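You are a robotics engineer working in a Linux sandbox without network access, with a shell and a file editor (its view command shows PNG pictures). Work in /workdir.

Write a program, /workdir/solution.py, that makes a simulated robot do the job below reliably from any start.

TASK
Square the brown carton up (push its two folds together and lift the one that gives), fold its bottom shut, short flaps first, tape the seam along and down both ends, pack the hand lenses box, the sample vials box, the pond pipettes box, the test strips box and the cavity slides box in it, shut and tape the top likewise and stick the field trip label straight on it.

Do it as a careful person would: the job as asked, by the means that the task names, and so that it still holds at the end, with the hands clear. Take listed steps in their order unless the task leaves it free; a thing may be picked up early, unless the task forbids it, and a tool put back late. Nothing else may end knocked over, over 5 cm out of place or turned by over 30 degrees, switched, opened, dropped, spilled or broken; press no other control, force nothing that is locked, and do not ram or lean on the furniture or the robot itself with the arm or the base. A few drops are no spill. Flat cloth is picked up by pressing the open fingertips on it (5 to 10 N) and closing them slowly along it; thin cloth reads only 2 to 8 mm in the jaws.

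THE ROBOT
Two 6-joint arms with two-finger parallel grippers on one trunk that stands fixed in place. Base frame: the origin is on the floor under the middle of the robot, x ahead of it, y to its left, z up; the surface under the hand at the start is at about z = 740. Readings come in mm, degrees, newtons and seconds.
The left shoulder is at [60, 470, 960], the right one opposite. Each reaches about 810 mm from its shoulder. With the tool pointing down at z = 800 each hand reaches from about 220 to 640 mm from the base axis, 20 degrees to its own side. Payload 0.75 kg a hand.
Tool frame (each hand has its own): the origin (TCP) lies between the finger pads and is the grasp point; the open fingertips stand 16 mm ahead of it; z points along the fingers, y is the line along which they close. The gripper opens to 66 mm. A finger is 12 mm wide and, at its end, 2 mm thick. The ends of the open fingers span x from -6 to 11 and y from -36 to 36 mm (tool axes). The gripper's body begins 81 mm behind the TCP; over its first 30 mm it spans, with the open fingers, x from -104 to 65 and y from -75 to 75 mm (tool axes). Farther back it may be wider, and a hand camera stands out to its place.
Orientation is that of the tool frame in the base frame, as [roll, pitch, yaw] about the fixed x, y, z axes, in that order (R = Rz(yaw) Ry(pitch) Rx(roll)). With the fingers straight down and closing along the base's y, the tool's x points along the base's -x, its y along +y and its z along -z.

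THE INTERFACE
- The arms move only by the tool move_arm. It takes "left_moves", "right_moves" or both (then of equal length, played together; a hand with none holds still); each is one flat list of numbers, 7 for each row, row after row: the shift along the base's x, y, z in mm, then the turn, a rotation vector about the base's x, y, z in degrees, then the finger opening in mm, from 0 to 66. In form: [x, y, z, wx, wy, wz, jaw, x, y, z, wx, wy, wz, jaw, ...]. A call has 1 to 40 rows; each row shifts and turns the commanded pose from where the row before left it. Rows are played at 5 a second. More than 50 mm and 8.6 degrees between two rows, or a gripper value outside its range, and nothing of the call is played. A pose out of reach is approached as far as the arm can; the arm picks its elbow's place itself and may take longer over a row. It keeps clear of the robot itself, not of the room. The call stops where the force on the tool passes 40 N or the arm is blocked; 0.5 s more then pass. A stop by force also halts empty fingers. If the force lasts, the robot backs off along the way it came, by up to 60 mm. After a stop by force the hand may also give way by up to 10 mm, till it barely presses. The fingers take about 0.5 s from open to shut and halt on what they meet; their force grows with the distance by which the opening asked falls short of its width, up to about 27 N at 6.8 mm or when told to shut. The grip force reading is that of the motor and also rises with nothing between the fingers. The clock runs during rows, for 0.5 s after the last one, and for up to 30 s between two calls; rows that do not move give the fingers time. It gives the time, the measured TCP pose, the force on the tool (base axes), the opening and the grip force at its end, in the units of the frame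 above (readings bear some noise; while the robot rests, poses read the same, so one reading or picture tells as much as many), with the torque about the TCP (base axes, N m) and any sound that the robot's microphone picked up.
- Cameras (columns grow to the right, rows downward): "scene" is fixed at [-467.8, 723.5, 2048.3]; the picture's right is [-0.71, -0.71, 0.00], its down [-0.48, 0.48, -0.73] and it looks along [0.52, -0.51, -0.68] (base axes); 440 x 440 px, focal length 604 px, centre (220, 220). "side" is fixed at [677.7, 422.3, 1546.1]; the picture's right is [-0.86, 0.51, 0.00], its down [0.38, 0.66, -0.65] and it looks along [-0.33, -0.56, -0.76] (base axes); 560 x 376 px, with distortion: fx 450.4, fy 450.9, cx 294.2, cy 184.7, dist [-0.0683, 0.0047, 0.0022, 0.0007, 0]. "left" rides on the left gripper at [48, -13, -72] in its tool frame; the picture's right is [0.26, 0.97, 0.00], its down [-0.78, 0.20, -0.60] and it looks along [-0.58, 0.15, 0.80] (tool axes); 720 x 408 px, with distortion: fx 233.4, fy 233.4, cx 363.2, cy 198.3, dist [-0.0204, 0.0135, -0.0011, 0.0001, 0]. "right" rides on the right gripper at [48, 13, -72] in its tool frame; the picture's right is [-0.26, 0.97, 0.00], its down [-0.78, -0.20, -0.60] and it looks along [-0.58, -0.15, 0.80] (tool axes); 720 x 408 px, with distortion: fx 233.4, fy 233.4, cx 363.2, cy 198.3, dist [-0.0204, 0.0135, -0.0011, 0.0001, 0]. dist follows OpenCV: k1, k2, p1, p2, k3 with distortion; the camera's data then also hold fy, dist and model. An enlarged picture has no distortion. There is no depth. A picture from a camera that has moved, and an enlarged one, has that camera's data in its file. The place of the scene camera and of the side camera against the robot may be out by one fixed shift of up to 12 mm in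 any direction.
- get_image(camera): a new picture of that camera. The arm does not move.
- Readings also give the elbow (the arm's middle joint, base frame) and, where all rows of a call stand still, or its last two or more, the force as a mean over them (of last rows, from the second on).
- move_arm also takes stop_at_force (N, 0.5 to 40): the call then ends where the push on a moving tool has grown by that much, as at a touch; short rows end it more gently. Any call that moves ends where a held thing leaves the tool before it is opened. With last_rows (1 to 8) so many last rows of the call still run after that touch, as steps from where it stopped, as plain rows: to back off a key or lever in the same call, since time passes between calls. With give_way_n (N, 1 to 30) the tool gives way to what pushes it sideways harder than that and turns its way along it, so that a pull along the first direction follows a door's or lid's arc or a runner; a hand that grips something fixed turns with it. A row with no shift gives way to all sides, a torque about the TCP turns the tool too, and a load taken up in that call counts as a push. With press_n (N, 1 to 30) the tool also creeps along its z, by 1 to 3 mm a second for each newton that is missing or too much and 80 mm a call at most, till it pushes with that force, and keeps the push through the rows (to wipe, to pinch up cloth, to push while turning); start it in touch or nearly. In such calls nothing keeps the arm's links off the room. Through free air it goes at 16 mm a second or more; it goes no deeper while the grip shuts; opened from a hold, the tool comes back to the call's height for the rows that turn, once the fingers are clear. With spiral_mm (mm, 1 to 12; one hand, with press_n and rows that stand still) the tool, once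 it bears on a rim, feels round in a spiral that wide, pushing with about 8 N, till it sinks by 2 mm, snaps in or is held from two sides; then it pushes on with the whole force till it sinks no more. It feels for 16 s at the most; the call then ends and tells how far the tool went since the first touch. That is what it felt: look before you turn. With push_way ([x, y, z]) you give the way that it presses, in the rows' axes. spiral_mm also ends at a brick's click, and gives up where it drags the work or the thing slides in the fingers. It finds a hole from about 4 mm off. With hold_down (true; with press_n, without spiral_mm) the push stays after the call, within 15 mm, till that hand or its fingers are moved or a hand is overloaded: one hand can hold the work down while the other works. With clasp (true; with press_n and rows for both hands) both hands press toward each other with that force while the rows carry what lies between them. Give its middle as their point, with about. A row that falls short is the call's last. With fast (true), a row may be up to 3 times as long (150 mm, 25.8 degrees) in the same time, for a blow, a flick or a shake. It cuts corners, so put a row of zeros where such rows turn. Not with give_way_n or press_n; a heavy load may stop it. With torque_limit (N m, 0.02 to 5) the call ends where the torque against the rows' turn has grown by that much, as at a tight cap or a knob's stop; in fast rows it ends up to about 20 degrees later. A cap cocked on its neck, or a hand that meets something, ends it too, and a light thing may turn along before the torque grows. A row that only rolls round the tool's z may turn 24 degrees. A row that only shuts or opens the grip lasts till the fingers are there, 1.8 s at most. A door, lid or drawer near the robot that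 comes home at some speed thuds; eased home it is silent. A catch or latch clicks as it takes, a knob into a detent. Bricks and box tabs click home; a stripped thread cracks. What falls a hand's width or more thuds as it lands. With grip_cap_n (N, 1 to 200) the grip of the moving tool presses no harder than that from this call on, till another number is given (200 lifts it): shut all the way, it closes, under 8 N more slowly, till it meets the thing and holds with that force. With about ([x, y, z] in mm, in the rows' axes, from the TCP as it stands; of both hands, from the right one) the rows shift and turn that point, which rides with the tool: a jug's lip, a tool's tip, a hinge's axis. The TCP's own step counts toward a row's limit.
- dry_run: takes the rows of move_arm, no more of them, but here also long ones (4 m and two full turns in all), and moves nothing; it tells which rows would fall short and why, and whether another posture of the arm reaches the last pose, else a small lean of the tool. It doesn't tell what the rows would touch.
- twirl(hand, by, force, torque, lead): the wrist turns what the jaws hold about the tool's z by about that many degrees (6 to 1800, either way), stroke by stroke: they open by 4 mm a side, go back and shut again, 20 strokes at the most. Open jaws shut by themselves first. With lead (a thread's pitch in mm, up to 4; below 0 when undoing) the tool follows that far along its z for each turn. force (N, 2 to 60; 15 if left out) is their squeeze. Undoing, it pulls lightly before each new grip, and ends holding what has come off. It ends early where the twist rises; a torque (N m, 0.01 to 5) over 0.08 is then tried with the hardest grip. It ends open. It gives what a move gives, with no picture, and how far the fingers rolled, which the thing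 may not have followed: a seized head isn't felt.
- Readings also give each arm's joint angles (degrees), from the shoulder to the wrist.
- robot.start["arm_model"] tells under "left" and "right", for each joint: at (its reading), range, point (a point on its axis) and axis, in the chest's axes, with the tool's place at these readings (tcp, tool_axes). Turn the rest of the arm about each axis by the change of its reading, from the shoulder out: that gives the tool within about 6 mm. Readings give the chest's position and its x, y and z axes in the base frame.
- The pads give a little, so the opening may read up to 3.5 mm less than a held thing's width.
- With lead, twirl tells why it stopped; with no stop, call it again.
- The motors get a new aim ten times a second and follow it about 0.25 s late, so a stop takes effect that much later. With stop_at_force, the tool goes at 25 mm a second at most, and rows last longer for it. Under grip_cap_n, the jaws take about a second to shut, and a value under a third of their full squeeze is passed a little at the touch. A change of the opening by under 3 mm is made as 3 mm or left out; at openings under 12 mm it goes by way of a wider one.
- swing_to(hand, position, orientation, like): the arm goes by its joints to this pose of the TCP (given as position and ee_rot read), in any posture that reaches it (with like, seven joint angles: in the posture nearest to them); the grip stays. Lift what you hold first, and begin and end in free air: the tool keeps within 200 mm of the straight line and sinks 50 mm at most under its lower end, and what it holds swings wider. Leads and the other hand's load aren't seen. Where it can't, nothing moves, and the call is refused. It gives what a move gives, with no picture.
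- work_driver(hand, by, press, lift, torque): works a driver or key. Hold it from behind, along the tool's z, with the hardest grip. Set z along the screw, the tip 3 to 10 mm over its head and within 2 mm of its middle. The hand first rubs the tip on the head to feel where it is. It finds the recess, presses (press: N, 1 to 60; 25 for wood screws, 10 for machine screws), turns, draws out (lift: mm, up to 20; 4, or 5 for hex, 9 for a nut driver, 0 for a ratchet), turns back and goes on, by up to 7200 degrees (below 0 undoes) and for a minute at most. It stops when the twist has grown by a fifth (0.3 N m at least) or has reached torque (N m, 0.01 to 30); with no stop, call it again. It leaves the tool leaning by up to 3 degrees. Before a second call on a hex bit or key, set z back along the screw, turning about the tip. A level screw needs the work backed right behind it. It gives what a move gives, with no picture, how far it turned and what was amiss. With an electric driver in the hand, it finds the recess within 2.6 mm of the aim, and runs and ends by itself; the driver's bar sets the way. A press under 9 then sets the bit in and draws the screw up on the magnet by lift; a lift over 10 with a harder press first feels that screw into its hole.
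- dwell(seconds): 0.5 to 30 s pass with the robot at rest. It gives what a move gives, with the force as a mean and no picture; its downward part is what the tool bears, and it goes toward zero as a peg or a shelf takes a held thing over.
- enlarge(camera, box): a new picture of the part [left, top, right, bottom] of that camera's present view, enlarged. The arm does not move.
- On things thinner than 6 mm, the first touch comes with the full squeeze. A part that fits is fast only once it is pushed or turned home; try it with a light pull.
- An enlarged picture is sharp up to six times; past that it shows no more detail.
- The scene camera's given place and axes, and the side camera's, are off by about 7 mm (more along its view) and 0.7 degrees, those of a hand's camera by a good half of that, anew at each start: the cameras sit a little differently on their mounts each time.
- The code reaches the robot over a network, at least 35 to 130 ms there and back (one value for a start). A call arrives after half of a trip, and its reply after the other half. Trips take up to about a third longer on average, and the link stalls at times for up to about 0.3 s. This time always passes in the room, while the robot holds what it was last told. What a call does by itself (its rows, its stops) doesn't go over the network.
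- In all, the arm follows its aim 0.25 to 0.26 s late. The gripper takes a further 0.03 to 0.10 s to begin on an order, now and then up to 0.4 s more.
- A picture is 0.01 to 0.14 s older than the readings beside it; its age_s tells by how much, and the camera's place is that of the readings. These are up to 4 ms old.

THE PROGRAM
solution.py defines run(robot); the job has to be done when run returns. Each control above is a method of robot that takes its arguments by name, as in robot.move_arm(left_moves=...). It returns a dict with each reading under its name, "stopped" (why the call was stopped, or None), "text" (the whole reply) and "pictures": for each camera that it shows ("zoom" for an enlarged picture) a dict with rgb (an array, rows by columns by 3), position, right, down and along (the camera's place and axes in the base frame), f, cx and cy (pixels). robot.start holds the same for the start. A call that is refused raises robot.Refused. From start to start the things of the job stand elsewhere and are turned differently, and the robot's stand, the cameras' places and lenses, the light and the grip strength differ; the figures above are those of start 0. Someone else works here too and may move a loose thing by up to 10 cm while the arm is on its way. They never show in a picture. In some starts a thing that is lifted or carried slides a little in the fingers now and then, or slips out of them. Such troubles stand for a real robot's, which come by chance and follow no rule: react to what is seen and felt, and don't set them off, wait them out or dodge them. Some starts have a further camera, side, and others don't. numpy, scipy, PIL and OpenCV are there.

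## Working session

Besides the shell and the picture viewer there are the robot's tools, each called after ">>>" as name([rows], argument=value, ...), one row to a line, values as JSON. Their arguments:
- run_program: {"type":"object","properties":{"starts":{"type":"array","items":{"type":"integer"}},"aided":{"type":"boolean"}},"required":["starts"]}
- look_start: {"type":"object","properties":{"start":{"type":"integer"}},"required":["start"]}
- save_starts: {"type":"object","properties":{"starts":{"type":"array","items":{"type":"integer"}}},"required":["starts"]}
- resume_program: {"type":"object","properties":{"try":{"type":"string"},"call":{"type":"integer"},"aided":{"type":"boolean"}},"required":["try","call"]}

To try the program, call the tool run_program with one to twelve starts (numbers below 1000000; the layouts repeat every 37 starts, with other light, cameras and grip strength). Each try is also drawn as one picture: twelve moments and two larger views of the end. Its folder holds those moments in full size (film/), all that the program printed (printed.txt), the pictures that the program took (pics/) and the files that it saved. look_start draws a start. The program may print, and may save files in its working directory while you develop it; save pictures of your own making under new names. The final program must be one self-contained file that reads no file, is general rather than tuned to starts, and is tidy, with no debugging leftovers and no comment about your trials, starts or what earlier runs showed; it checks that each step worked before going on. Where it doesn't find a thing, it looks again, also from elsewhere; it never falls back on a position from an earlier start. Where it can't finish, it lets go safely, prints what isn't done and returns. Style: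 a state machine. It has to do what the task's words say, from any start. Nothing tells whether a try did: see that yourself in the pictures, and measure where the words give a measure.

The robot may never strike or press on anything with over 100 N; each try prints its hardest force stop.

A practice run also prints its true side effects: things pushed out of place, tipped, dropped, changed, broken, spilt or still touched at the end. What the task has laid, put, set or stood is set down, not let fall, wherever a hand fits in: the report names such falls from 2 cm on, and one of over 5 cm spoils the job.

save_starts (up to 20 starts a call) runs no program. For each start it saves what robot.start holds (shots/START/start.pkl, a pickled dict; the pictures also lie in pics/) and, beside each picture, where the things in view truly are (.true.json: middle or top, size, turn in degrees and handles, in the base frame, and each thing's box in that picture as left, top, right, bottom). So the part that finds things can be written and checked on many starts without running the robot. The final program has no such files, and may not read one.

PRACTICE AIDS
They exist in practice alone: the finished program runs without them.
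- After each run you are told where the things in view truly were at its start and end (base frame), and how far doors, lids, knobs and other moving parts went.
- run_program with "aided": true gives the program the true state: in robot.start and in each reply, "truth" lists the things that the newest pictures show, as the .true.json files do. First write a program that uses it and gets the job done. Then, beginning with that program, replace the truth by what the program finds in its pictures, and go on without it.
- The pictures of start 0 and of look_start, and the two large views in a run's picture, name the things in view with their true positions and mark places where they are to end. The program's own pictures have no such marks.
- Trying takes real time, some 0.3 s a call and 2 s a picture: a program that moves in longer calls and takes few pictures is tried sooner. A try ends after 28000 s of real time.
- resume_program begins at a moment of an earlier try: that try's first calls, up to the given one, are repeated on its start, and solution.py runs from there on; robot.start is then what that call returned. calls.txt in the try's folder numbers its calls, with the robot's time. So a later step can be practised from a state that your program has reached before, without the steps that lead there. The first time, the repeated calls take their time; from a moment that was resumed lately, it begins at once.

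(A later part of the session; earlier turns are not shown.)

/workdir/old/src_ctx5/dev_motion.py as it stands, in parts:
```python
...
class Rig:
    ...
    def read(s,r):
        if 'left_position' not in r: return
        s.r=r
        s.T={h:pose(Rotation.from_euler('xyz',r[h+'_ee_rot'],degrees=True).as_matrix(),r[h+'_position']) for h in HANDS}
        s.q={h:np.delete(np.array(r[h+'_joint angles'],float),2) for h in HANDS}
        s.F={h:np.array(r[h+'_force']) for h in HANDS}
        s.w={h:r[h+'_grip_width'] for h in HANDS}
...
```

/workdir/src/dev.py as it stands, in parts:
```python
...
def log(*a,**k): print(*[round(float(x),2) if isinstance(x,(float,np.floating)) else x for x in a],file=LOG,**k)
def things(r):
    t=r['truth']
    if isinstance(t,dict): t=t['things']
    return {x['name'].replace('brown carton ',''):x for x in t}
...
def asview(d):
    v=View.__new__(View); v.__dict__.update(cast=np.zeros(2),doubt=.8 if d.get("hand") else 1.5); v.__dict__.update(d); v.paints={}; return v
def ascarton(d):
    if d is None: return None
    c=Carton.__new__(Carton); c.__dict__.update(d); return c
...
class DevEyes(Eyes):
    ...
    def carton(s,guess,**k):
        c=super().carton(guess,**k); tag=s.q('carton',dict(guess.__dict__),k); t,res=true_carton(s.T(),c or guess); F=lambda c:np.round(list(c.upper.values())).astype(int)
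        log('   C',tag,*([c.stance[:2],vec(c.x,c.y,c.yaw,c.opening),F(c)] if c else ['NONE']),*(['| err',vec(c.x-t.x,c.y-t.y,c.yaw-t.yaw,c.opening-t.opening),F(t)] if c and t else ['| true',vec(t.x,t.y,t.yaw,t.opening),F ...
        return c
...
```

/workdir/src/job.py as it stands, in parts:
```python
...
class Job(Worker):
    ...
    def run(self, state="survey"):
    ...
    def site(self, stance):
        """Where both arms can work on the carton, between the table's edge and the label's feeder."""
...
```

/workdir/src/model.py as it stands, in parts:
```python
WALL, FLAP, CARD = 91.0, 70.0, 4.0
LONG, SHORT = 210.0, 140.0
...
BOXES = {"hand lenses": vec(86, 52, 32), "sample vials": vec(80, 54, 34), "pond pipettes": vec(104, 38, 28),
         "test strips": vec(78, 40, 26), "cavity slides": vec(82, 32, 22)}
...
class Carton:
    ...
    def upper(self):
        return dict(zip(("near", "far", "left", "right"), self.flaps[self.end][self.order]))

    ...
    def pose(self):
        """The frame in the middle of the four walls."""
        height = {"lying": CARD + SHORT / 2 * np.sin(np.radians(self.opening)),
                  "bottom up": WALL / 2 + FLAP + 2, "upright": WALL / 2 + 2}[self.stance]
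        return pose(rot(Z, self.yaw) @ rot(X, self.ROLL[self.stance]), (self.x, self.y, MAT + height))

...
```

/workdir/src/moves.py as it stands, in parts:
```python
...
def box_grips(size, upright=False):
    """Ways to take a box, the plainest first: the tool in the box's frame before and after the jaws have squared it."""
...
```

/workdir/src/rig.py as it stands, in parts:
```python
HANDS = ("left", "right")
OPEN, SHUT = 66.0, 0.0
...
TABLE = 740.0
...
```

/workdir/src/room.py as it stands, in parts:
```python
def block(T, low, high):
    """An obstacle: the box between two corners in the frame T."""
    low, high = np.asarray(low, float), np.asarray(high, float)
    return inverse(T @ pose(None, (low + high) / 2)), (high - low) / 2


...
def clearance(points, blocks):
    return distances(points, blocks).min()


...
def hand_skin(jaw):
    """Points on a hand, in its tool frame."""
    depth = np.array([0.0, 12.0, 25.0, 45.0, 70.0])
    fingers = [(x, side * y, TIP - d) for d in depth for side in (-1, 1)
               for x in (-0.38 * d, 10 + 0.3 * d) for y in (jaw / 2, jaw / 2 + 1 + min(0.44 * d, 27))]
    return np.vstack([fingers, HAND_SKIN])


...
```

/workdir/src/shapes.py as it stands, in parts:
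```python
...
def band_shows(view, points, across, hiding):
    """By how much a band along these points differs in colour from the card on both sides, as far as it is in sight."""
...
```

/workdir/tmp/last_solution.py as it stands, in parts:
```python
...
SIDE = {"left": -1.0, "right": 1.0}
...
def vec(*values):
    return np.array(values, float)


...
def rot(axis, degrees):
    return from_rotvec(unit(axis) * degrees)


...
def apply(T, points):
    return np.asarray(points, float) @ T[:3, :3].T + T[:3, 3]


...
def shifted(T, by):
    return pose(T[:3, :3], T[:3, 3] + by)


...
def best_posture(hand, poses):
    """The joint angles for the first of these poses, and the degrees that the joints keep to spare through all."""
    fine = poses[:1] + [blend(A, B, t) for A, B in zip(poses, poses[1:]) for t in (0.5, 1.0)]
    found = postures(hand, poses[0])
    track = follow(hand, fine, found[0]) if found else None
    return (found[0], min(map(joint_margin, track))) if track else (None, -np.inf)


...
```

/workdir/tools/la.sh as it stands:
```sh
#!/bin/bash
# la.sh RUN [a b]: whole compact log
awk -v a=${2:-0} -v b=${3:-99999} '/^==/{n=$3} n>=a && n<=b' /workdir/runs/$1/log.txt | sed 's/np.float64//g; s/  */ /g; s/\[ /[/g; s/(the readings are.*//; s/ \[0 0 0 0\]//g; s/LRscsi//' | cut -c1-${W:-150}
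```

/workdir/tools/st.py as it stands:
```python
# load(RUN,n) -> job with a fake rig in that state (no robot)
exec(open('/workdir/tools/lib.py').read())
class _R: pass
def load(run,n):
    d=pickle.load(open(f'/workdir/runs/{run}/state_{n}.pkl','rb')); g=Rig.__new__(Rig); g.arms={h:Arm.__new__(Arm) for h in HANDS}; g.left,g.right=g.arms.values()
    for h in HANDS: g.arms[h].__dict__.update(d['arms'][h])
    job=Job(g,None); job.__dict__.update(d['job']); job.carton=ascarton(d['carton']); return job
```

View /workdir/tmp/a.png

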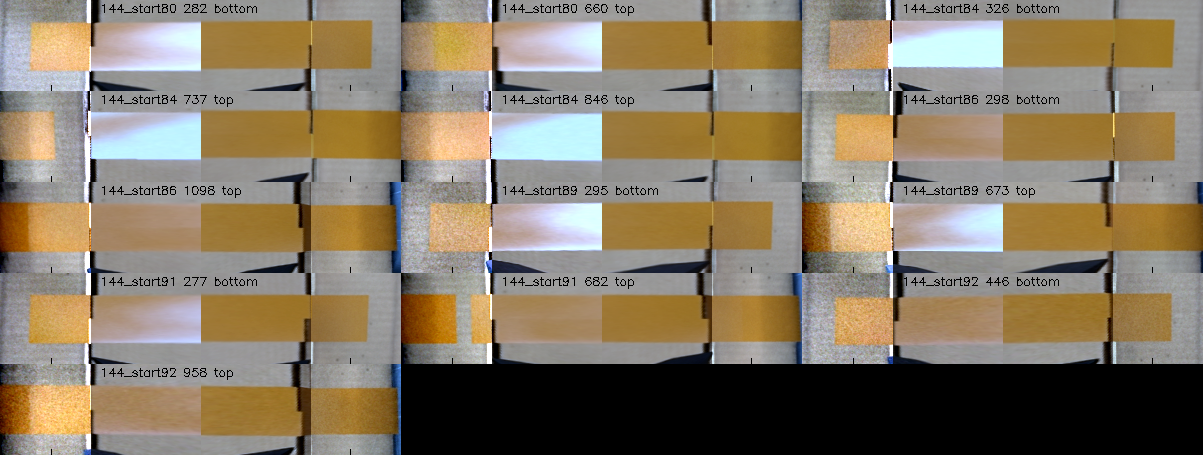

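```bash
cd /workdir; for s in 91 84 80 89; do echo "#### $s"; awk '/== tape_left_wall/{n++} n==2' runs/144_start$s/log.txt | awk '/== tape_seam/{exit} {print}' | sed 's/  */ /g' | cut -c1-150; grep "   tape " runs/144_start$s/log.txt; done
```

```text
#### 91
== tape_left_wall 617 t0
 miss [-1.8 -1. -1.2] [0. 0. 0.] 0 -143 -20
 hang #621 Rsc 155 0.65 d1.0 [26.9 -0.6 -0.4 7.9 1.8]
 C #624 LRsc 189 0.65 d1.1 up [ 351.8 -150.2 -91.4 87.6] [90 90 90 90] | err [-0.1 0.2 0.3 0.4] [90 89 90 90] 
 miss [0. 0.7 0.5] [-1.3 -0.7 -0.8] 0 -131 -46
 miss [ 0.6 0.1 -0. ] [-1.3 -0.2 -0.5] 0 -131 -46
627 t1024 r p[ 347.8 -25.6 1030.2] e[-7.7 7.1 -6. ] F[ -5. -9. -10.] w22.7 heard=rip
 miss [-0.7 -3.5 1.2] [-0.9 -0.1 -0.5] 0 -121 -46
 miss [-1.2 -0.1 1. ] [-0.9 -2.5 0.3] 0 -121 -46
 miss [-0.8 0.2 2.3] [-0.9 -2.6 1. ] 0 -121 -28
 miss [-1.3 0.9 0.7] [-0.9 -2.4 2.6] 0 -121 -21
631 t1030 r p[ 344.7 -44.5 1070.5] e[-7.9 9.5 -9.2] F[ 6. 19. 0.] w22.7 heard=snap, rip
 miss [-1.1 0.4 0.3] [-0.9 -1.8 3.1] 0 -121 -6
 miss [ 1.5 0.9 -3. ] [-0.9 -1.5 3.3] 0 -106 23
 miss [ 0. -0.7 -1.1] [ 0.2 -0.9 1.2] 0 -91 22
 miss [-0.8 -0.4 -0.6] [ 0.2 -1.4 0.4] 0 -91 22
635 t1038 r p[ 341.7 -89.6 1089.1] e[1.4 0.5 4.1] F[-0. -0. 8.] w21.8 heard=rip
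 miss [ 1.4 0.2 -0. ] [-0.3 -1.7 -0. ] 0 -90 14
 hang #637 Rsc 166 0.67 d0.8 [27.6 0.1 -0.3 8.7 1.5]
 C #640 LRsc 176 0.68 d0.9 up [ 352.3 -149.6 -91.4 87.3] [90 90 90 90] | err [0.4 0.8 0.2 0.1] [90 90 90 90] 
 roller -91.29 -3.71 13.14
   tape 46 50 53 54 55 55 56 57 58 59 60 62 64 66 67 67 68 69 60 21 20 20 47 43 44
   tape 53 52 52 52 52 52 53 55 57 59 61 63 65 66 66 56 32 37 47 38 9 17 41 50 62
#### 84
== tape_left_wall 671 t0
 miss [ 2.3 0. -1.3] [0. 0. 0.] 0 -143 -20
 hang #675 Rsc 163 0.62 d1.1 [20.1 -1.2 1.9 16.8 -2.8]
 C #678 LRsc 198 0.77 d1.0 up [ 357.2 -138.9 -89.8 86.9] [90 90 90 90] | err [-1.9 0.7 -0.5 -0.3] [90 89 90 90] 
 miss [ 0.8 -0.7 -3. ] [ 1.6 0. -0.9] 0 -131 -46
 miss [-1.6 0.2 4.9] [ 2.1 -0.4 -2.9] 0 -131 -46
681 t1079 r p[ 355.7 -17.4 1040.8] e[-8.1 7.1 -5.4] F[ -8. -10. -9.] w22.4 heard=rip
 miss [-5.1 -1.6 -0.6] [ 1. -0.3 0.5] 0 -121 -46
 miss [-5. -1.8 -0.2] [ 1. -1.4 0. ] 0 -121 -46
683 t1082 r p[ 352.6 -23.8 1054.4] e[-8.5 9.5 -9.4] F[ 9. 19. -0.] w22.4 heard=snap, rip
 miss [-5.5 0.6 3.6] [ 1. -2.7 -0.1] 0 -121 -28
 miss [-5.6 0. 1.4] [ 1. -2.3 2.4] 0 -121 -21
 miss [-5.5 -0.2 1.3] [ 1. -2.3 3.4] 0 -121 -6
 miss [-0.3 3.6 -2.8] [ 1. -2.4 4.3] 0 -106 23
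 miss [ 0.1 -0.1 -2. ] [0.8 0.1 2.4] 0 -91 22
 miss [ 0.4 -0.6 -1.5] [ 0.9 -0. 1. ] 0 -91 22
689 t1094 r p[ 352.6 -81.2 1096.4] e[0.9 1.6 2.8] F[-1. -1. 7.] w21.6 heard=snap, rip
 miss [ 0.2 -1.3 1.5] [ 1.2 -0.5 -0.1] 0 -90 14
 hang #691 Rsc 159 0.60 d0.8 [20.3 0.1 2.6 19.3 -2.6]
 C #694 LRsc 186 0.71 d0.9 up [ 357.5 -138.9 -89.8 87. ] [90 90 90 90] | err [-1.6 0.9 -0.4 -0.2] [90 90 90 90] 
 roller -91.0 0.15 10.16
   tape 76 76 78 79 78 77 76 76 77 77 76 54 57 60 63 65 66 67 68 18 16 14 73 74 75
   tape 80 77 78 77 76 76 75 73 44 47 50 53 56 59 61 58 52 54 56 1 1 8 71 72 75
   tape 81 78 78 77 76 76 76 73 45 48 51 54 57 60 61 64 66 62 56 20 18 16 72 73 75
#### 80
== tape_left_wall 594 t0
 miss [-1.7 -0.3 -0.6] [0. 0. 0.] 0 -143 -20
 hang #598 Rsc 163 0.64 d1.1 [24.9 -0.7 1.7 7.3 4.2]
 C #601 LRsc 212 0.87 d1.0 up [ 354.8 -151.2 -92.6 88. ] [90 90 90 90] | err [-0.7 -1.9 -0.2 0.2] [90 89 90 90] 
 miss [ 1.5 -0.4 0. ] [-1.2 -0.2 -0.4] 0 -131 -46
 miss [0.2 0.1 1.1] [-0.1 -0.5 -0.4] 0 -131 -46
604 t1016 r p[ 350. -26.7 1030.9] e[-8.3 7.7 -5.5] F[-6. -8. -9.] w22.8 heard=rip
 miss [-1.5 -0.9 -0.1] [ 0. -0.5 0.4] 0 -121 -46
 miss [-1.3 -0.8 -0.1] [ 0. -1.1 0.3] 0 -121 -46
606 t1019 r p[ 347.6 -32.6 1043.9] e[ -8.9 10.2 -10.5] F[ 8. 19. -2.] w22.8 heard=snap, rip
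 miss [-1.6 0.1 4.7] [ 0. -1.7 0.2] 0 -121 -28
 miss [-2. 1. 1.5] [ 0. -1.7 3.5] 0 -121 -21
608 t1023 r p[ 347. -45.8 1069.9] e[ -9.3 9.9 -10.5] F[ 6. 19. 0.] w22.4 heard=rip
 miss [-2.2 0.1 0.2] [ 0. -1. 4.5] 0 -121 -6
 miss [-1.4 0.1 -3.1] [ 0. -0.9 4.7] 0 -106 23
 miss [-0. -0.4 -0.5] [-0.9 -0.8 2.5] 0 -91 22
 miss [-0.6 0.1 0. ] [-0.9 -1.1 2.1] 0 -91 22
612 t1030 r p[ 342.8 -88.6 1091.5] e[-0.6 1. 5. ] F[-1. -2. 8.] w21.8 heard=rip
 miss [ 2.4 1.3 -3. ] [-1.4 -1. 2.1] 0 -90 14
 hang #614 Rsc 173 0.71 d0.8 [25.6 0.1 1.8 8.6 4.2]
 C #617 LRsc 185 0.73 d0.9 up [ 355.1 -150.7 -92.5 87.6] [90 90 90 90] | err [-0.4 -1.4 -0.1 -0.2] [90 90 90 90] 
 roller -92.21 -4.32 15.53
   tape 80 81 81 80 79 78 77 77 75 74 74 75 75 76 74 74 74 73 74 21 20 19 66 64 66
   tape 80 80 80 78 77 75 75 75 75 75 75 75 75 74 74 74 73 73 74 22 23 25 71 68 65
#### 89
== tape_left_wall 606 t0
 miss [-0.5 0.9 -0.7] [0. 0. 0.] 0 -143 -20
 hang #610 Rsc 175 0.71 d1.1 [20.4 -0.5 4. 8.2 1.7]
 C #613 LRsc 200 0.90 d1.0 up [ 364.3 -144.1 -91.2 87.3] [90 90 90 90] | err [-0.9 0.2 -0.1 -0. ] [90 89 90 90] 
 miss [-1.5 -0.9 -0.8] [-0.3 0.6 -0.5] 0 -131 -46
 miss [ 0.6 0.6 -0.9] [-1.3 -0. -1. ] 0 -131 -46
 miss [ 0.1 -1.7 2.1] [-1. 0.4 -1.6] 0 -121 -46
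617 t967 r p[ 361.5 -20.3 1030.1] e[-9.2 8.8 -6.3] F[-3. -2. -5.] w22.6 heard=rip
 miss [-2.2 -2.2 1.7] [-1. -0.8 -0.2] 1 -121 -46
 miss [-1.9 -0.9 -0.4] [-1. -2.3 1. ] 1 -121 -46
619 t970 r p[ 358.4 -26.7 1045. ] e[ -9.6 10.8 -10.4] F[ 6. 17. -3.] w22.6 heard=snap, rip
 miss [-2.3 0.8 4.6] [-1. -2.9 0.7] 1 -121 -28
 miss [-2.5 -0.3 0.4] [-1. -2.4 3.9] 1 -121 -21
621 t973 r p[ 358.8 -39.7 1071.7] e[-8.8 10.7 -8.9] F[10. 22. 2.] w22.6 heard=rip
 miss [-2.6 0.1 -0.5] [-1. -2.6 4.2] 1 -121 -6
 miss [ 1.5 2.3 -2.2] [-1. -2.5 3.8] 1 -106 23
 miss [-0.8 0.9 -1.1] [ 0.1 -0.9 2.3] 0 -91 22
 miss [ 0.4 -0. -0.7] [-0.5 -0.3 1.5] 0 -91 22
625 t981 r p[ 357.1 -83.3 1091.5] e[1.3 0.9 5.1] F[-1. -1. 10.] w21.8 heard=rip
 miss [ 2. -1.2 -2. ] [-0.2 -0.3 1. ] 0 -90 14
 hang #627 Rsc 169 0.72 d0.8 [20.6 0.2 4.1 10.7 1.8]
 C #630 LRsc 182 0.76 d0.9 up [ 364.6 -144.1 -91.5 87.1] [90 90 90 90] | err [-0.7 0.5 -0.2 -0.2] [90 90 90 90] 
 roller -93.37 -0.11 13.7
   tape 78 78 78 76 75 75 73 72 72 72 71 71 72 72 72 72 72 71 69 18 17 17 69 67 66
   tape 78 77 74 73 72 72 70 69 69 69 71 70 72 71 70 70 70 69 58 16 14 15 61 66 73
```

```bash
cd /workdir; tools/la.sh 144_start86 335 720 | cut -c1-150 | grep -v "PEEK" | head -90
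```

```text
== pack_boxes 339 t0
 relay 0 0
 hand lenses #343 Lsc 112 1.00 d0.9 [460.4 350.6 756. 163.2] | err [-0.9 -0.6 0. -0.6] 
 pick hand lenses [-1. 0.4 -2.9]
 held #350 L 76 0.95 d1.2 [-2.6 0.9 6.5 0. 0. 0. ] | true [-4.3 0.4 5.1] 0
 put hand lenses [-0.5 1.5 1.8]
 hand lenses #357 Lsc 124 1.00 d0.9 [459.6 350.7 756. 163.4] | err [-1.7 -0.5 0. -0.5] 
 hand lenses #360 Lsc 124 1.00 d0.9 [459.6 350.7 756. 163.5] | err [-1.7 -0.5 0. -0.4] 
 pick hand lenses [-1.1 -0.2 -2. ]
 held #367 L 75 0.94 d1.2 [-1.7 0.9 5.2 0. 0. 0. ] | true [-3.4 0.9 3.5] 0
 put hand lenses [-0.4 2.5 1.8]
 hand lenses #374 Lsc 124 1.00 d0.9 [459.5 351.8 756. 163.2] | err [-1.8 -0.4 0. 0.4] 
 hand lenses #377 Lsc 124 1.00 d0.9 [459.4 351.7 756. 163.2] | err [-1.9 -0.4 0. 0.4] 
 pick hand lenses [-0.7 1.5 -1.7]
 held #383 L 76 0.95 d1.2 [-3.4 0.7 5.8 0. 0. 0. ] | true [-5.1 0.8 4. ] 0
 put hand lenses [-1. 0.1 2.4]
 hand lenses #390 Lsc 124 1.00 d0.9 [457.9 349.2 756. 163. ] | err [-1.4 -1. 0. 0.2] 
 hand lenses #393 Lsc 124 1.00 d0.9 [457.8 349.6 756. 163.1] | err [-1.5 -0.5 0. 0.3] 
 pick hand lenses [-1.1 0.6 -3.4]
 held #400 L 76 0.95 d1.2 [-1.8 0.6 6.1 0. 0. 0. ] | true [-2.8 0.2 3.7] 0
 put hand lenses [0.1 2.5 2. ]
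 hand lenses #407 Lsc 124 1.00 d0.9 [459.8 351.7 756. 163.2] | err [-1.6 -0.5 0. 0.3] 
 hand lenses #410 Lsc 124 1.00 d0.9 [459.7 351.6 756. 163.2] | err [-1.7 -0.5 0. 0.3] 
 pick hand lenses [-0.7 -0.5 -1.9]
 held #417 L 74 0.93 d1.2 [-1. 0.6 4.6 0. 0. 0. ] | true [-2.2 0.1 2.4] 0
 put hand lenses [0.1 -0. 1.7]
 hand lenses #424 Lsc 124 1.00 d0.9 [459.9 348.8 756. 163.2] | err [-1.4 -0.4 0. 0.3] 
 hand lenses #427 Lsc 124 1.00 d0.9 [459.7 348.7 756. 163.1] | err [-1.6 -0.4 0. 0.2] 
 pick hand lenses [-1.4 0.1 -1.8]
 held #434 L 74 0.93 d1.2 [-2. 0.8 4.7 0. 0. 0. ] | true [-3.5 0.2 2.6] 0
 put hand lenses [-1.1 2. 1.8]
 hand lenses #441 Lsc 124 1.00 d0.9 [459.2 351.1 756. 163.5] | err [-1.1 0. 0. 0.6] 
!! TROUBLE pack_boxes 441 no hand gets at the hand lenses box
== take_stock 442 t0
 C #447 Lsc 59 0.22 d2.1 NONE | true [360.4 -152. -89.1 88.5] [-37 -50 -24 -39] 
 lookout carton right
 C #451 LscLRsc 382 0.88 d0.9 up [361.4 -150.4 -89.2 88.4] [-37 -51 -32 -38] | err [0.9 1.6 -0.2 -0.1] [-37 -50 -27 -38] 
 C #456 LRsc 340 0.88 d0.8 up [360.5 -152.5 -89.1 89.1] [-35 -51 -28 -36] | err [0.1 -0.4 0. 0.6] [-37 -50 -27 -38] 
 hand lenses #460 Lsc 116 0.94 d0.9 [457.7 350.4 756. 163.4] | err [-2.6 -0.8 0. 0.6] 
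 sample vials #462 Lsc 87 0.96 d0.9 [337.6 427.8 757. 52.1] | err [-2.9 -1.7 0. 0.2] 
 pond pipette #464 Lsc 122 0.92 d1.1 [432.6 212. 754. 108.6] | err [-2.3 -1.2 0. -0.2] 
 test strips #466 Lsc 81 0.99 d1.0 [526.5 239.7 753. 51.8] | err [-1.5 -2.2 0. 1. ] 
 cavity slide #468 Lsc 66 0.94 d1.0 [336.4 310.7 751. 150.6] | err [-2.8 -1.7 0. -0.2] 
== splay_flaps 468 t0
== pack_boxes 468 t0
 relay 0 0
 hand lenses #471 Lsc 124 1.00 d0.9 [459.4 351. 756. 163.5] | err [-0.9 -0.1 0. 0.6] 
 pick hand lenses [-1.3 -0.3 -0.3]
 held #477 L 75 0.95 d1.2 [-0.7 0.7 3.1 0. 0. 0. ] | true [-2.5 0.4 1.3] 0
 put hand lenses [-1.6 0.3 -1. ]
 hand lenses #483 Lsc 124 1.00 d0.9 [459.4 348.5 756. 163. ] | err [-1.9 -0.6 0. 0.1] 
 hand lenses #486 Lsc 124 1.00 d0.9 [459.4 348.7 756. 163. ] | err [-1.9 -0.4 0. 0.1] 
 pick hand lenses [-2.5 -0.7 -2.5]
 held #492 L 75 0.94 d1.2 [-1.6 0.7 5.2 0. 0. 0. ] | true [-3.3 0.2 2.9] 0
 put hand lenses [-0.6 1.3 1.8]
 hand lenses #499 Lsc 124 1.00 d0.9 [459.8 350.2 756. 163.1] | err [-1.5 0.1 0. 0.3] 
 hand lenses #502 Lsc 124 1.00 d0.9 [460.6 350. 756. 162.3] | err [-0.8 -0.1 0. -0.5] 
 pick hand lenses [-0.6 0.9 -1.5]
 held #509 L 75 0.94 d1.3 [-0.7 0.9 4.4 0. 0. 0. ] | true [-1.9 0.8 2.9] 0
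 put hand lenses [-0.7 -0.2 1.7]
 hand lenses #516 Lsc 124 1.00 d0.9 [459.5 349.2 756. 164. ] | err [-1.8 0. 0. 0.2] 
 hand lenses #519 Lsc 124 1.00 d0.9 [459.3 349.2 756. 164. ] | err [-2. 0. 0. 0.2] 
 pick hand lenses [-0.5 -0.3 -1.3]
 held #525 L 75 0.95 d1.2 [-0.5 0.8 3.4 0. 0. 0. ] | true [-2. 0.1 1.3] 0
 put hand lenses [-1.7 -0.4 -1.5]
 hand lenses #532 Lsc 112 1.00 d0.9 [459.1 347.9 756. 162.6] | err [-1.2 -0.2 0. -0.2] 
 hand lenses #535 Lsc 112 1.00 d0.9 [459.4 347.9 756. 162.6] | err [-0.9 -0.2 0. -0.3] 
 pick hand lenses [-0.1 -0.1 -1.2]
 held #541 L 75 0.94 d1.2 [-0.7 0.8 4.4 0. 0. 0. ] | true [-2. 0.3 2.8] 0
 put hand lenses [-0.7 1. 1.8]
 hand lenses #548 Lsc 124 1.00 d0.9 [459. 350.2 756. 163.6] | err [-1.3 0. 0. -0.3] 
 hand lenses #551 Lsc 124 1.00 d0.9 [459.1 350.1 756. 163.5] | err [-1.2 -0. 0. -0.3] 
 pick hand lenses [-0.4 0.2 -1.4]
 held #557 L 75 0.94 d1.2 [-0.8 0.8 4.3 0. 0. 0. ] | true [-1.8 0.5 2.5] 0
 put hand lenses [-0.2 -0.8 2.2]
 hand lenses #564 Lsc 124 1.00 d0.9 [459.4 348.5 756. 163.1] | err [-1.9 0.3 0. 0.3] 
!! TROUBLE pack_boxes 564 no hand gets at the hand lenses box
== take_stock 565 t0
 C #570 Lsc 52 0.22 d2.4 NONE | true [360.4 -152. -89.1 88.5] [-37 -50 -28 -38] 
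 lookout carton right
 C #574 LscLRsc 379 0.89 d0.9 up [361.5 -150.6 -89.3 88.3] [-37 -51 -33 -37] | err [1. 1.4 -0.2 -0.2] [-37 -50 -27 -38] 
 C #579 LRsc 335 0.90 d0.8 up [360.7 -152.7 -89. 89. ] [-36 -51 -27 -36] | err [0.2 -0.6 0.1 0.5] [-37 -50 -27 -38] 
 hand lenses #583 Lsc 118 0.95 d0.9 [458.2 347.4 756. 163.1] | err [-3.1 -0.7 0. 0.3] 
 sample vials #585 Lsc 88 0.97 d0.9 [337.6 427.7 757. 52.2] | err [-2.9 -1.8 0. 0.4] 
 pond pipette #587 Lsc 121 0.92 d1.1 [432.8 211.5 754. 108.7] | err [-2.2 -1.7 0. -0.2] 
 test strips #589 Lsc 81 0.99 d1.0 [526.3 239.8 753. 51.7] | err [-1.7 -2.1 0. 0.9] 
 cavity slide #591 Lsc 67 0.94 d0.9 [336.4 310.6 751. 150.6] | err [-2.8 -1.8 0. -0.2] 
== splay_flaps 591 t0
== pack_boxes 591 t0
 relay 0 0
```

```bash
cd /workdir; cat > tools/wall.py <<'E'
# wall.py GLOB: sounds at each stop of the left wall
import sys,glob,re
for f in sorted(sum((glob.glob(f'/workdir/runs/{g}/log.txt') for g in sys.argv[1:]),[])):
    L=open(f).read().split('\n'); i=0
    while i<len(L):
        if L[i].startswith('== tape_left_wall'):
            out=[]; snd=''; hang=''; i+=1
            while i<len(L) and not L[i].startswith('=='):
                l=L[i]
                if 'heard=' in l: snd=''.join(w[0].upper() for w in l.split('heard=')[1].split(', '))
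                if l.strip().startswith('hang') and not hang: hang=re.sub(r'\s+',' ',l.split('[')[1].split(']')[0]) if '[' in l else 'none'
                m=re.match(r'\s+miss \[(.*?)\] \[.*?\] (\d) (-?\d+) (-?\d+)',l)
                if m:
                    a=[float(x) for x in m[1].split()]
                    if m[3]=='-121': out.append(f"{int(m[4])-a[2]:.0f}{'+'*int(m[2])}{snd}")
                    if m[3]=='-121' and m[4]=='-6': u=a[0]
                    if m[3]=='-90': out.append('top'+snd)
                    snd=''
                i+=1
            t=next((l.split()[-6:-3] for l in L[i:] if l.startswith('   tape ')),'')
            print(f.split('/')[-2][4:].replace('start',''),f.split('/')[-2][:3],' '.join(out),'| u',u,'|',hang,'|',*t)
        else: i+=1
E
python3 tools/wall.py '134_*' '139_*' '141_*' '144_*'
```

```text
14 134 -46 -47+ -47++ -47+++ -47+++ -27+++R -6+++R topR | u -2.8 | 19.6 -0.9 3.6 3.7 6.1 | 22 21 21
14 134 -46RSR -50 -27SR -7 topR | u -2.7 | 16.5 0.1 8.5 5.2 6.5 | 19 17 17
17 134 -47 -46+ -47++ -46+++R -47+++ -27+++R -6+++R topR | u -0.9 | 25.4 -0.5 -0.3 4.8 4.5 |
18 134 -47R -46 -30 -10R topR | u -2.6 | 18.3 -0.2 3.8 6.7 3.6 | 29 28 27
18 134 -46RSR -47 -29SR -7R topR | u -2.6 | 17.6 -0.4 4.6 6.5 3.3 | 21 14 17
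19 134 -48 -48+ -46++R -46++ -29++R -7++R topR | u -1.4 | 18.2 -0.2 2.6 8.2 4.7 | 12 13 13
19 134 -48R -48 -30SR -6R topR | u 0.4 | 25.8 -0.3 1.6 5.3 3.8 | 23 23 26
57 139 -48 -48+ -46++ -46+++ -46+++ -28+++R -7+++R topR | u -2.0 | 20.6 -0.3 -1.4 9.2 -1.  | 23 23 22
57 139 -46 -46+R -50+ -26+SR -6+R topR | u -1.1 | 21.1 -0.1 -0.5 7.5 0.5 | 24 24 20
58 139 -47 -47+ -47++ -46+++R -45+++ -29+++R -6+++R topR | u -4.4 | 21.8 -3.9 0.9 7.4 -3.3 | 21 20 19
58 139 -48 -47+R -47+ -29+SR -5+ topR | u -5.0 | 21.1 -0.6 -0.7 7.3 -1.1 | 30 24 17
60 139 -46 -46+ -50++ -46+++ -46+++ -27+++R -8+++R topR | u -0.4 | 24.7 0.4 0.6 4.7 3.2 | 16 14 13
62 139 -46R -51 -24R -8R topR | u -0.8 | 20.2 -1. 2.6 7.2 1.3 | 90 88 88
63 139 -47 -47+ -46++ -46+++ -46+++ -28+++R -8+++R topR | u 0.8 | 18.5 -0.7 -0.1 6.3 1.2 | 32 42 34
63 139 -48R -46 -31 -7SR topR | u -4.7 | 19.9 -1.3 0.7 10.3 2.1 | 35 27 30
66 139 -48 -48+ -45++ -47+++ -46+++ -27+++R -7+++R topR | u 0.3 | 23.8 -0.8 0.1 3.7 8.4 | 22 22 22
66 139 -48R -47 -30SR -7R topR | u 0.6 | 22. -0.2 -0. 4.4 3.6 | 25 26 28
106 141 -47 -47+ -46++R -46++ -31++R -6++R topR | u -3.0 | 18.9 1.7 1.2 7.9 5.4 | 19 19 20
106 141 -47R -47 -30SR -7 topR | u -2.7 | 26.3 0.2 0.5 6.5 3.7 | 21 23 31
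107 141 -44 -45+R -48+ -26+R -9+R topR | u -4.7 | 17.8 -0.7 2.6 13.2 1.2 | 20 20 20
107 141 -47R -47 -32 -6 -6+R topR | u -5.4 | 18.1 -0.5 2.8 12.4 2.1 | 20 19 18
108 141 -45 -49+R -44+ -28+R -4+ topR | u -3.5 | 17.3 -0.3 1.7 10.4 2.  | 17 18 17
108 141 -47R -47 -30 -6SR topR | u -3.4 | 25. -0.5 0.8 7.7 1.8 | 33 33 30
110 141 -47 -47+ -47++ -44+++R -44+++ -34+++R -6+++R topR | u -2.5 | 21.7 0. -0.2 7.8 -1.5 | 50 48 47
110 141 -48 -48+R -47+ -30+SR -5+R topR | u -3.5 | 22.9 0.2 2.2 9.2 -2.6 | 33 33 35
75 141 -47 -47+ -45++R -45++ -32++R -6++R topR | u -2.6 | 18.3 -0.6 3.2 8. 0.3 | 24 24 25
75 141 -48R -46 -30 -7SR topR | u -2.2 | 19.3 -0.7 3.4 9.3 0.2 | 30 35 43
78 141 -47 -47+ -46++ -46+++ -48+++ -26+++R -10+++R topR | u -3.0 | 18.7 -0.7 1.4 8.3 1.3 | 18 20 20
78 141 -47 -47+R -46+ -33+ -7+SR topR | u -4.1 | 18.9 -0.8 1.1 7.9 2.  | 16 3 15
78 141 -47+R -50+ -30+RSR -6+R topR | u -5.1 | 19.5 -1. 1.1 11.2 1.8 | 25 21 18
80 144 -47 -46+ -46++ -46+++ -46+++ -34+++R -22+++ -7+++R topR | u -1.1 | 20.8 -0.4 1.7 5.8 4.2 | 21 20 19
80 144 -46R -46 -33SR -22 -6R topR | u -2.2 | 24.9 -0.7 1.7 7.3 4.2 | 22 23 25
84 144 -46R -46 -33R -17 -7R topR | u -1.2 | 19.8 -1. 2.9 10.5 -3.9 | 18 16 14
84 144 -45R -46 -32SR -22 -7 topSR | u -5.5 | 20.1 -1.2 1.9 16.8 -2.8 | 1 1 8
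84 144 -49+R -46+SR -32+SRSR -23+ -6+R topR | u -5.1 | 19.3 -1. 2.9 10.3 -3.4 | 20 18 16
86 144 -48R -48 -34R -18 -7 topR | u -2.7 | 26.4 0. 2.2 7.8 2.4 | 20 20 20
86 144 -47RSR -47 -32SR -23 -5R topR | u -2.8 | 18.1 -0.2 2.4 8.9 4.4 | 20 20 20
89 144 -47 -47+ -46++R -46++ -31++R -22++ -8++R topR | u -1.6 | 20. -0.6 2.9 7.8 1.3 | 18 17 17
89 144 -48 -48+R -46+ -33+SR -21+ -6+R topR | u -2.6 | 20.4 -0.5 4. 8.2 1.7 | 16 14 15
91 144 -47 -48+ -47++ -45+++R -45+++ -30+++R -22+++ -6+++R topR | u -2.2 | 18.6 -3.4 0. 10.1 0.9 | 21 20 20
91 144 -47R -47 -30 -22 -6SR topR | u -1.1 | 26.9 -0.6 -0.4 7.9 1.8 | 38 9 17
92 144 -47R -46 -29R -23 -8 topR | u 0.8 | 26.4 -0.6 3.2 4.8 3.4 | 19 19 21
92 144 -50R -48 -32SR -23 -6R topR | u -2.1 | 22.4 -1. 2.7 8.1 2.8 | 22 22 21
```

```bash
cd /workdir; tools/la.sh 144_start86 298 345 | cut -c1-150 | grep -v "PEEK"; cat > tmp/t1.py <<'E'
exec(open('/workdir/tools/st.py').read())
job=load('144_start86',339); print(job.edge, job.site('upright'), job.carton.x,job.carton.y,job.carton.upper)
name='hand lenses'; size=BOXES[name]
square=[g for g,_ in itertools.islice(box_grips(size,upright=True),2)]
others=job.things(name)[1:]; fingers=hand_skin(OPEN)
for x in (job.edge+32,job.edge+42):
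  for y in (50,60,70,80,90,100):
    row=[]
    for yaw in (85,110,60,135,35):
        T=pose(rot(Z,yaw),(x,y,TABLE+16))
        for g in square:
            tool=T@g
            row.append('%4.0f/%3.0f'%(max(best_posture('right',[shifted(tool,60*Z),tool])[1],-99),min(clearance(apply(shifted(tool,z*Z),fingers),others) for z in (0,20,40,60))))
    print(round(x),y,*row)
E
python3 tmp/t1.py
```

```text
== turn_upright 298 t0
 C #305 LRsc 279 0.72 d0.9 bo [370.3 -150.4 -90.9 90.8] [93 91 90 90] | err [4.4 3.3 -0.4 2.3] [90 90 90 90] 
 C #317 LRsc 207 0.88 d0.9 up [362.7 -164.2 -90.9 88.3] [7 0 1 -2] | err [0.7 1.2 -0.6 -0.2] [2 -1 0 0] 
== splay_flaps 317 t0
 C #322 LRsc 187 0.81 d1.0 up [362.6 -163. -90.4 89.7] [2 -1 5 1] | err [0.6 2.4 -0.2 1.2] [2 -1 0 0] 
 C #328 LRsc 227 0.86 d0.8 up [361. -154.7 -90.1 89.5] [3 -1 -25 -37] | err [-0.3 2.3 0.1 1. ] [2 -1 -27 -38] 
 tight way right 0.25
 C #333 LRsc 216 0.86 d0.8 up [363.6 -158. -90.1 89.7] [1 0 -29 -35] | err [2.2 -1.1 0.1 1.2] [2 -1 -27 -38] 
 C #339 LRsc 232 0.79 d0.9 up [361.3 -149.6 -89. 88.9] [-37 -51 -24 -39] | err [0.8 2.5 -0. 0.4] [-37 -50 -27 -38] 
== pack_boxes 339 t0
 relay 0 0
 hand lenses #343 Lsc 112 1.00 d0.9 [460.4 350.6 756. 163.2] | err [-0.9 -0.6 0. -0.6] 
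 pick hand lenses [-1. 0.4 -2.9]
 held #350 L 76 0.95 d1.2 [-2.6 0.9 6.5 0. 0. 0. ] | true [-4.3 0.4 5.1] 0
 put hand lenses [-0.5 1.5 1.8]
 hand lenses #357 Lsc 124 1.00 d0.9 [459.6 350.7 756. 163.4] | err [-1.7 -0.5 0. -0.5] 
 hand lenses #360 Lsc 124 1.00 d0.9 [459.6 350.7 756. 163.5] | err [-1.7 -0.5 0. -0.4] 
 pick hand lenses [-1.1 -0.2 -2. ]
 held #367 L 75 0.94 d1.2 [-1.7 0.9 5.2 0. 0. 0. ] | true [-3.4 0.9 3.5] 0
 put hand lenses [-0.4 2.5 1.8]
 hand lenses #374 Lsc 124 1.00 d0.9 [459.5 351.8 756. 163.2] | err [-1.8 -0.4 0. 0.4] 
 hand lenses #377 Lsc 124 1.00 d0.9 [459.4 351.7 756. 163.2] | err [-1.9 -0.4 0. 0.4] 
 pick hand lenses [-0.7 1.5 -1.7]
 held #383 L 76 0.95 d1.2 [-3.4 0.7 5.8 0. 0. 0. ] | true [-5.1 0.8 4. ] 0
 put hand lenses [-1. 0.1 2.4]
 hand lenses #390 Lsc 124 1.00 d0.9 [457.9 349.2 756. 163. ] | err [-1.4 -1. 0. 0.2] 
 hand lenses #393 Lsc 124 1.00 d0.9 [457.8 349.6 756. 163.1] | err [-1.5 -0.5 0. 0.3] 
 pick hand lenses [-1.1 0.6 -3.4]
 held #400 L 76 0.95 d1.2 [-1.8 0.6 6.1 0. 0. 0. ] | true [-2.8 0.2 3.7] 0
 put hand lenses [0.1 2.5 2. ]
 hand lenses #407 Lsc 124 1.00 d0.9 [459.8 351.7 756. 163.2] | err [-1.6 -0.5 0. 0.3] 
 hand lenses #410 Lsc 124 1.00 d0.9 [459.7 351.6 756. 163.2] | err [-1.7 -0.5 0. 0.3] 
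 pick hand lenses [-0.7 -0.5 -1.9]
 held #417 L 74 0.93 d1.2 [-1. 0.6 4.6 0. 0. 0. ] | true [-2.2 0.1 2.4] 0
 put hand lenses [0.1 -0. 1.7]
 hand lenses #424 Lsc 124 1.00 d0.9 [459.9 348.8 756. 163.2] | err [-1.4 -0.4 0. 0.3] 
 hand lenses #427 Lsc 124 1.00 d0.9 [459.7 348.7 756. 163.1] | err [-1.6 -0.4 0. 0.2] 
 pick hand lenses [-1.4 0.1 -1.8]
 held #434 L 74 0.93 d1.2 [-2. 0.8 4.7 0. 0. 0. ] | true [-3.5 0.2 2.6] 0
 put hand lenses [-1.1 2. 1.8]
 hand lenses #441 Lsc 124 1.00 d0.9 [459.2 351.1 756. 163.5] | err [-1.1 0. 0. 0.6] 
!! TROUBLE pack_boxes 441 no hand gets at the hand lenses box
275.59124262314015 {'stance': 'upright', 'yaw': -91.5, 'x': np.float64(370.0), 'y': np.float64(-166.89781065578504)} 361.2805492498527 -149.58554233640922 {'near': np.float64(-36.71788355486939), 'far': np.float64(-51.2516157539469), 'left': np.float64(-24.15665424751687), 'right': np.float64(-38.655569944992266)}
308 50   12/ -3    9/ -3   12/ -3    9/ -4   -0/ -4    9/ -4   11/ -4   10/ -4   12/ -4    9/ -3
308 60    9/ -4    6/ -2    9/ -3    6/ -3    0/ -3    6/ -3    8/ -4    7/ -3    9/ -4    6/ -2
308 70    6/ -3   -4/  7    5/ -4   -2/  4    0/ -1   -5/  3    5/ -3    1/  6    6/ -3   -4/ -3
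308 80   -4/ -4  -99/ 17   -6/ -3  -99/ 14   -3/  0  -99/ 13  -99/ -2  -99/ 14   -5/ -0  -99/  5
308 90  -99/ -3  -99/ 27  -99/ -3  -99/ 24  -99/  8  -99/ 23  -99/  0  -99/ 22  -99/  9  -99/ 15
308 100  -99/ -3  -99/ 37  -99/ -3  -99/ 34  -99/  9  -99/ 33  -99/ -1  -99/ 31  -99/ 19  -99/ 25
318 50   11/ -3    8/ -3   10/ -3    8/ -4   -1/ -4    7/ -3   10/ -3    9/ -4   11/ -4    8/ -3
318 60    8/ -4    3/ -3    7/ -3    4/ -3   -1/ -3    3/ -2    6/ -4    5/ -3    8/ -4    3/ -2
318 70    3/ -3  -99/  6    2/ -3  -99/  3   -0/ -1  -99/  3   -1/ -4   -7/  0    3/ -3  -99/ -3
318 80  -99/ -4  -99/ 16  -99/ -3  -99/ 13  -99/ -1  -99/ 13  -99/ -2  -99/ 10  -99/ -1  -99/  4
318 90  -99/ -4  -99/ 26  -99/ -3  -99/ 23  -99/ -2  -99/ 23  -99/ -0  -99/ 20  -99/  9  -99/ 14
318 100  -99/ -3  -99/ 36  -99/ -3  -99/ 33  -99/  4  -99/ 33  -99/ -1  -99/ 30  -99/ 19  -99/ 24
```

```bash
cd /workdir; cat tools/tape.py | head -30; cat > tmp/t2.py <<'E'
exec(open('/workdir/tools/lib.py').read())
import glob,sys
for q in sorted(sum((glob.glob(f'/workdir/runs/{g}/pics/q*.pkl') for g in sys.argv[1:]),[])):
    kind,a,seen,T=pickle.load(open(q,'rb'))
    if kind!='tape': continue
    c=ascarton(a[0]); run=q.split('/')[3]
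    vs=[asview(pickle.load(open(f'/workdir/runs/{run}/pics/v{n:04d}.pkl','rb'))) for n in seen]
    B,end,top=c.rim,LONG/2+CARD+.5,CARD/2+.5
    solid=[block(B,(1.5-end,-SHORT/2-3,-WALL),(end-1.5,SHORT/2+3,top-1))]
    steps=np.linspace(-1,1,5)[:,None]
    for hand in HANDS[:1]:
      for v in vs:
        r=[band_shows(v,apply(B,vec(SIDE[hand]*end,0,z)+2*steps*Z),B[:3,1],solid) for z in range(-6,-60,-3)]
        if max(r)>0: print(run[4:],c.end[:3],hand[0],v.cam[:2],*['%2d'%(100*x) for x in r])
E
python3 tmp/t2.py 144_start91 141_start78 144_start84 139_start58
```

```text
# tape.py RUNGLOB : unrolled tape pictures (best hand views), contrast stretched -> tmp/a.png
exec(open('/workdir/tools/req.py').read().split("if __name__")[0])
ims=[]
for run,n,kind,a,e in queries(sys.argv[1],['tape']):
    c=ascarton(a[0]); B=c.rim; end=LONG/2+CARD+.5
    ws=np.arange(-45,45.1,1.0); s_=np.arange(-end-91,end+91,1.0)
    P=np.array([[(np.clip(u,-end,end),w,CARD/2+.5-max(0,abs(u)-end)) for u in s_] for w in ws[::-1]]); Q=apply(B,P.reshape(-1,3))
    L=[v for v in e.seen if v.cam=='left'][-1]; R=[v for v in e.seen if v.cam=='right'][-1]
    im=np.where((s_<0)[None,:,None],*[sample(v.rgb,v.project(Q)).reshape(*P.shape[:2],3) for v in (L,R)]).astype(float)
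    for m in (s_<-end,(s_>=-end)&(s_<0),(s_>=0)&(s_<=end),s_>end):
        k=np.median(im[[0,1,2,3,4,5,-1,-2,-3,-4,-5]][:,m],axis=(0,1)); im[:,m]=(im[:,m]/k-1)*(350 if m[0] else 200)+150
    im=np.clip(im,0,255).astype('uint8').copy(); cv2.putText(im,f'{run} {n} {c.end}',(100,12),0,.4,(0,0,0))
    for x in (91-40,len(s_)-91+40): im[-6:,x]=0
    ims.append(im)
sheet(ims,3)
start58 bot l le 23 22 21 20 20 19 19 19 19 18 18 18 18 19 19 20 20 18
start58 bot l le 23 22 20 20 19 19 19 19 19 18 17 17 18 18 19 20 20 19
start58 top l le 20 19 18 17 17 17 17 16 17 17 17 16 16 16 16 16 15 14
start58 top l si  0  0  0 31 26 23 24 20  6 10 20 17  9  6  5  3  1  3
start58 top l le 20 20 18 17 17 17 17 17 17 17 17 16 17 17 16 17 16 15
start58 top l si  0  0  0 31 26 23 24 20  6 11 20 16  8  5  5  4  0  3
start78 bot l le 18 17 17 18 19 19 19 20 20 19 19 20 21 21 22 22 17 10
start78 bot l le 18 17 18 18 19 19 19 19 19 19 20 21 21 21 21 21 16 10
start78 top l le 23 22 21 14  4  3  2  1  4 15 18 18 18 19 18 17 17 19
start78 top l le 22 23 22 16  4  2  2  0  3 15 19 18 18 18 18 18 18 17
start78 top l le 28 26 25 24 22 21 21 20 19 18 17 15 15 15 15 13 13 17
start78 top l le 27 26 25 24 23 22 21 20 19 19 17 16 15 14 14 13 13 17
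start84 bot l le 20 19 18 18 17 17 16 14 14 13 13 12 12 11 11 11 11 11
start84 bot l le 21 20 18 17 16 16 15 14 13 13 13 11 10 10 10 11 11 10
start84 top l le  0  0  1  0  0  0  1  0  0  3 12 14 13 14 14 14 13 14
start84 top l le  0  0  0  0  0  1  1  1  0  4 13 15 14 14 14 14 15 15
start84 top l le 24 23 20 19 19 18 17 17 16 15 15 15 15 14 15 15 15 15
start84 top l le 21 22 19 19 19 18 17 16 16 15 15 14 14 15 15 15 14 15
start91 bot l le 22 22 21 20 20 20 19 19 19 19 19 20 20 20 21 22 22 19
start91 bot l le 22 21 20 20 20 20 20 19 19 19 19 20 20 20 20 21 22 19
start91 top l le 20 19 20 20 12  2  0  2  3 10 29 36 38 40 42 43 45 46
start91 top l sc 30 35 36 34 32 22  5  2  4  0  0  0  0  0  0  0  0  0
start91 top l le 20 20 20 20 13  2  1  2  3 10 28 34 37 39 39 41 44 46
start91 top l sc 32 38 39 34 31 21  5  1  0  0  0  0  0  0  0  0  0  0
```

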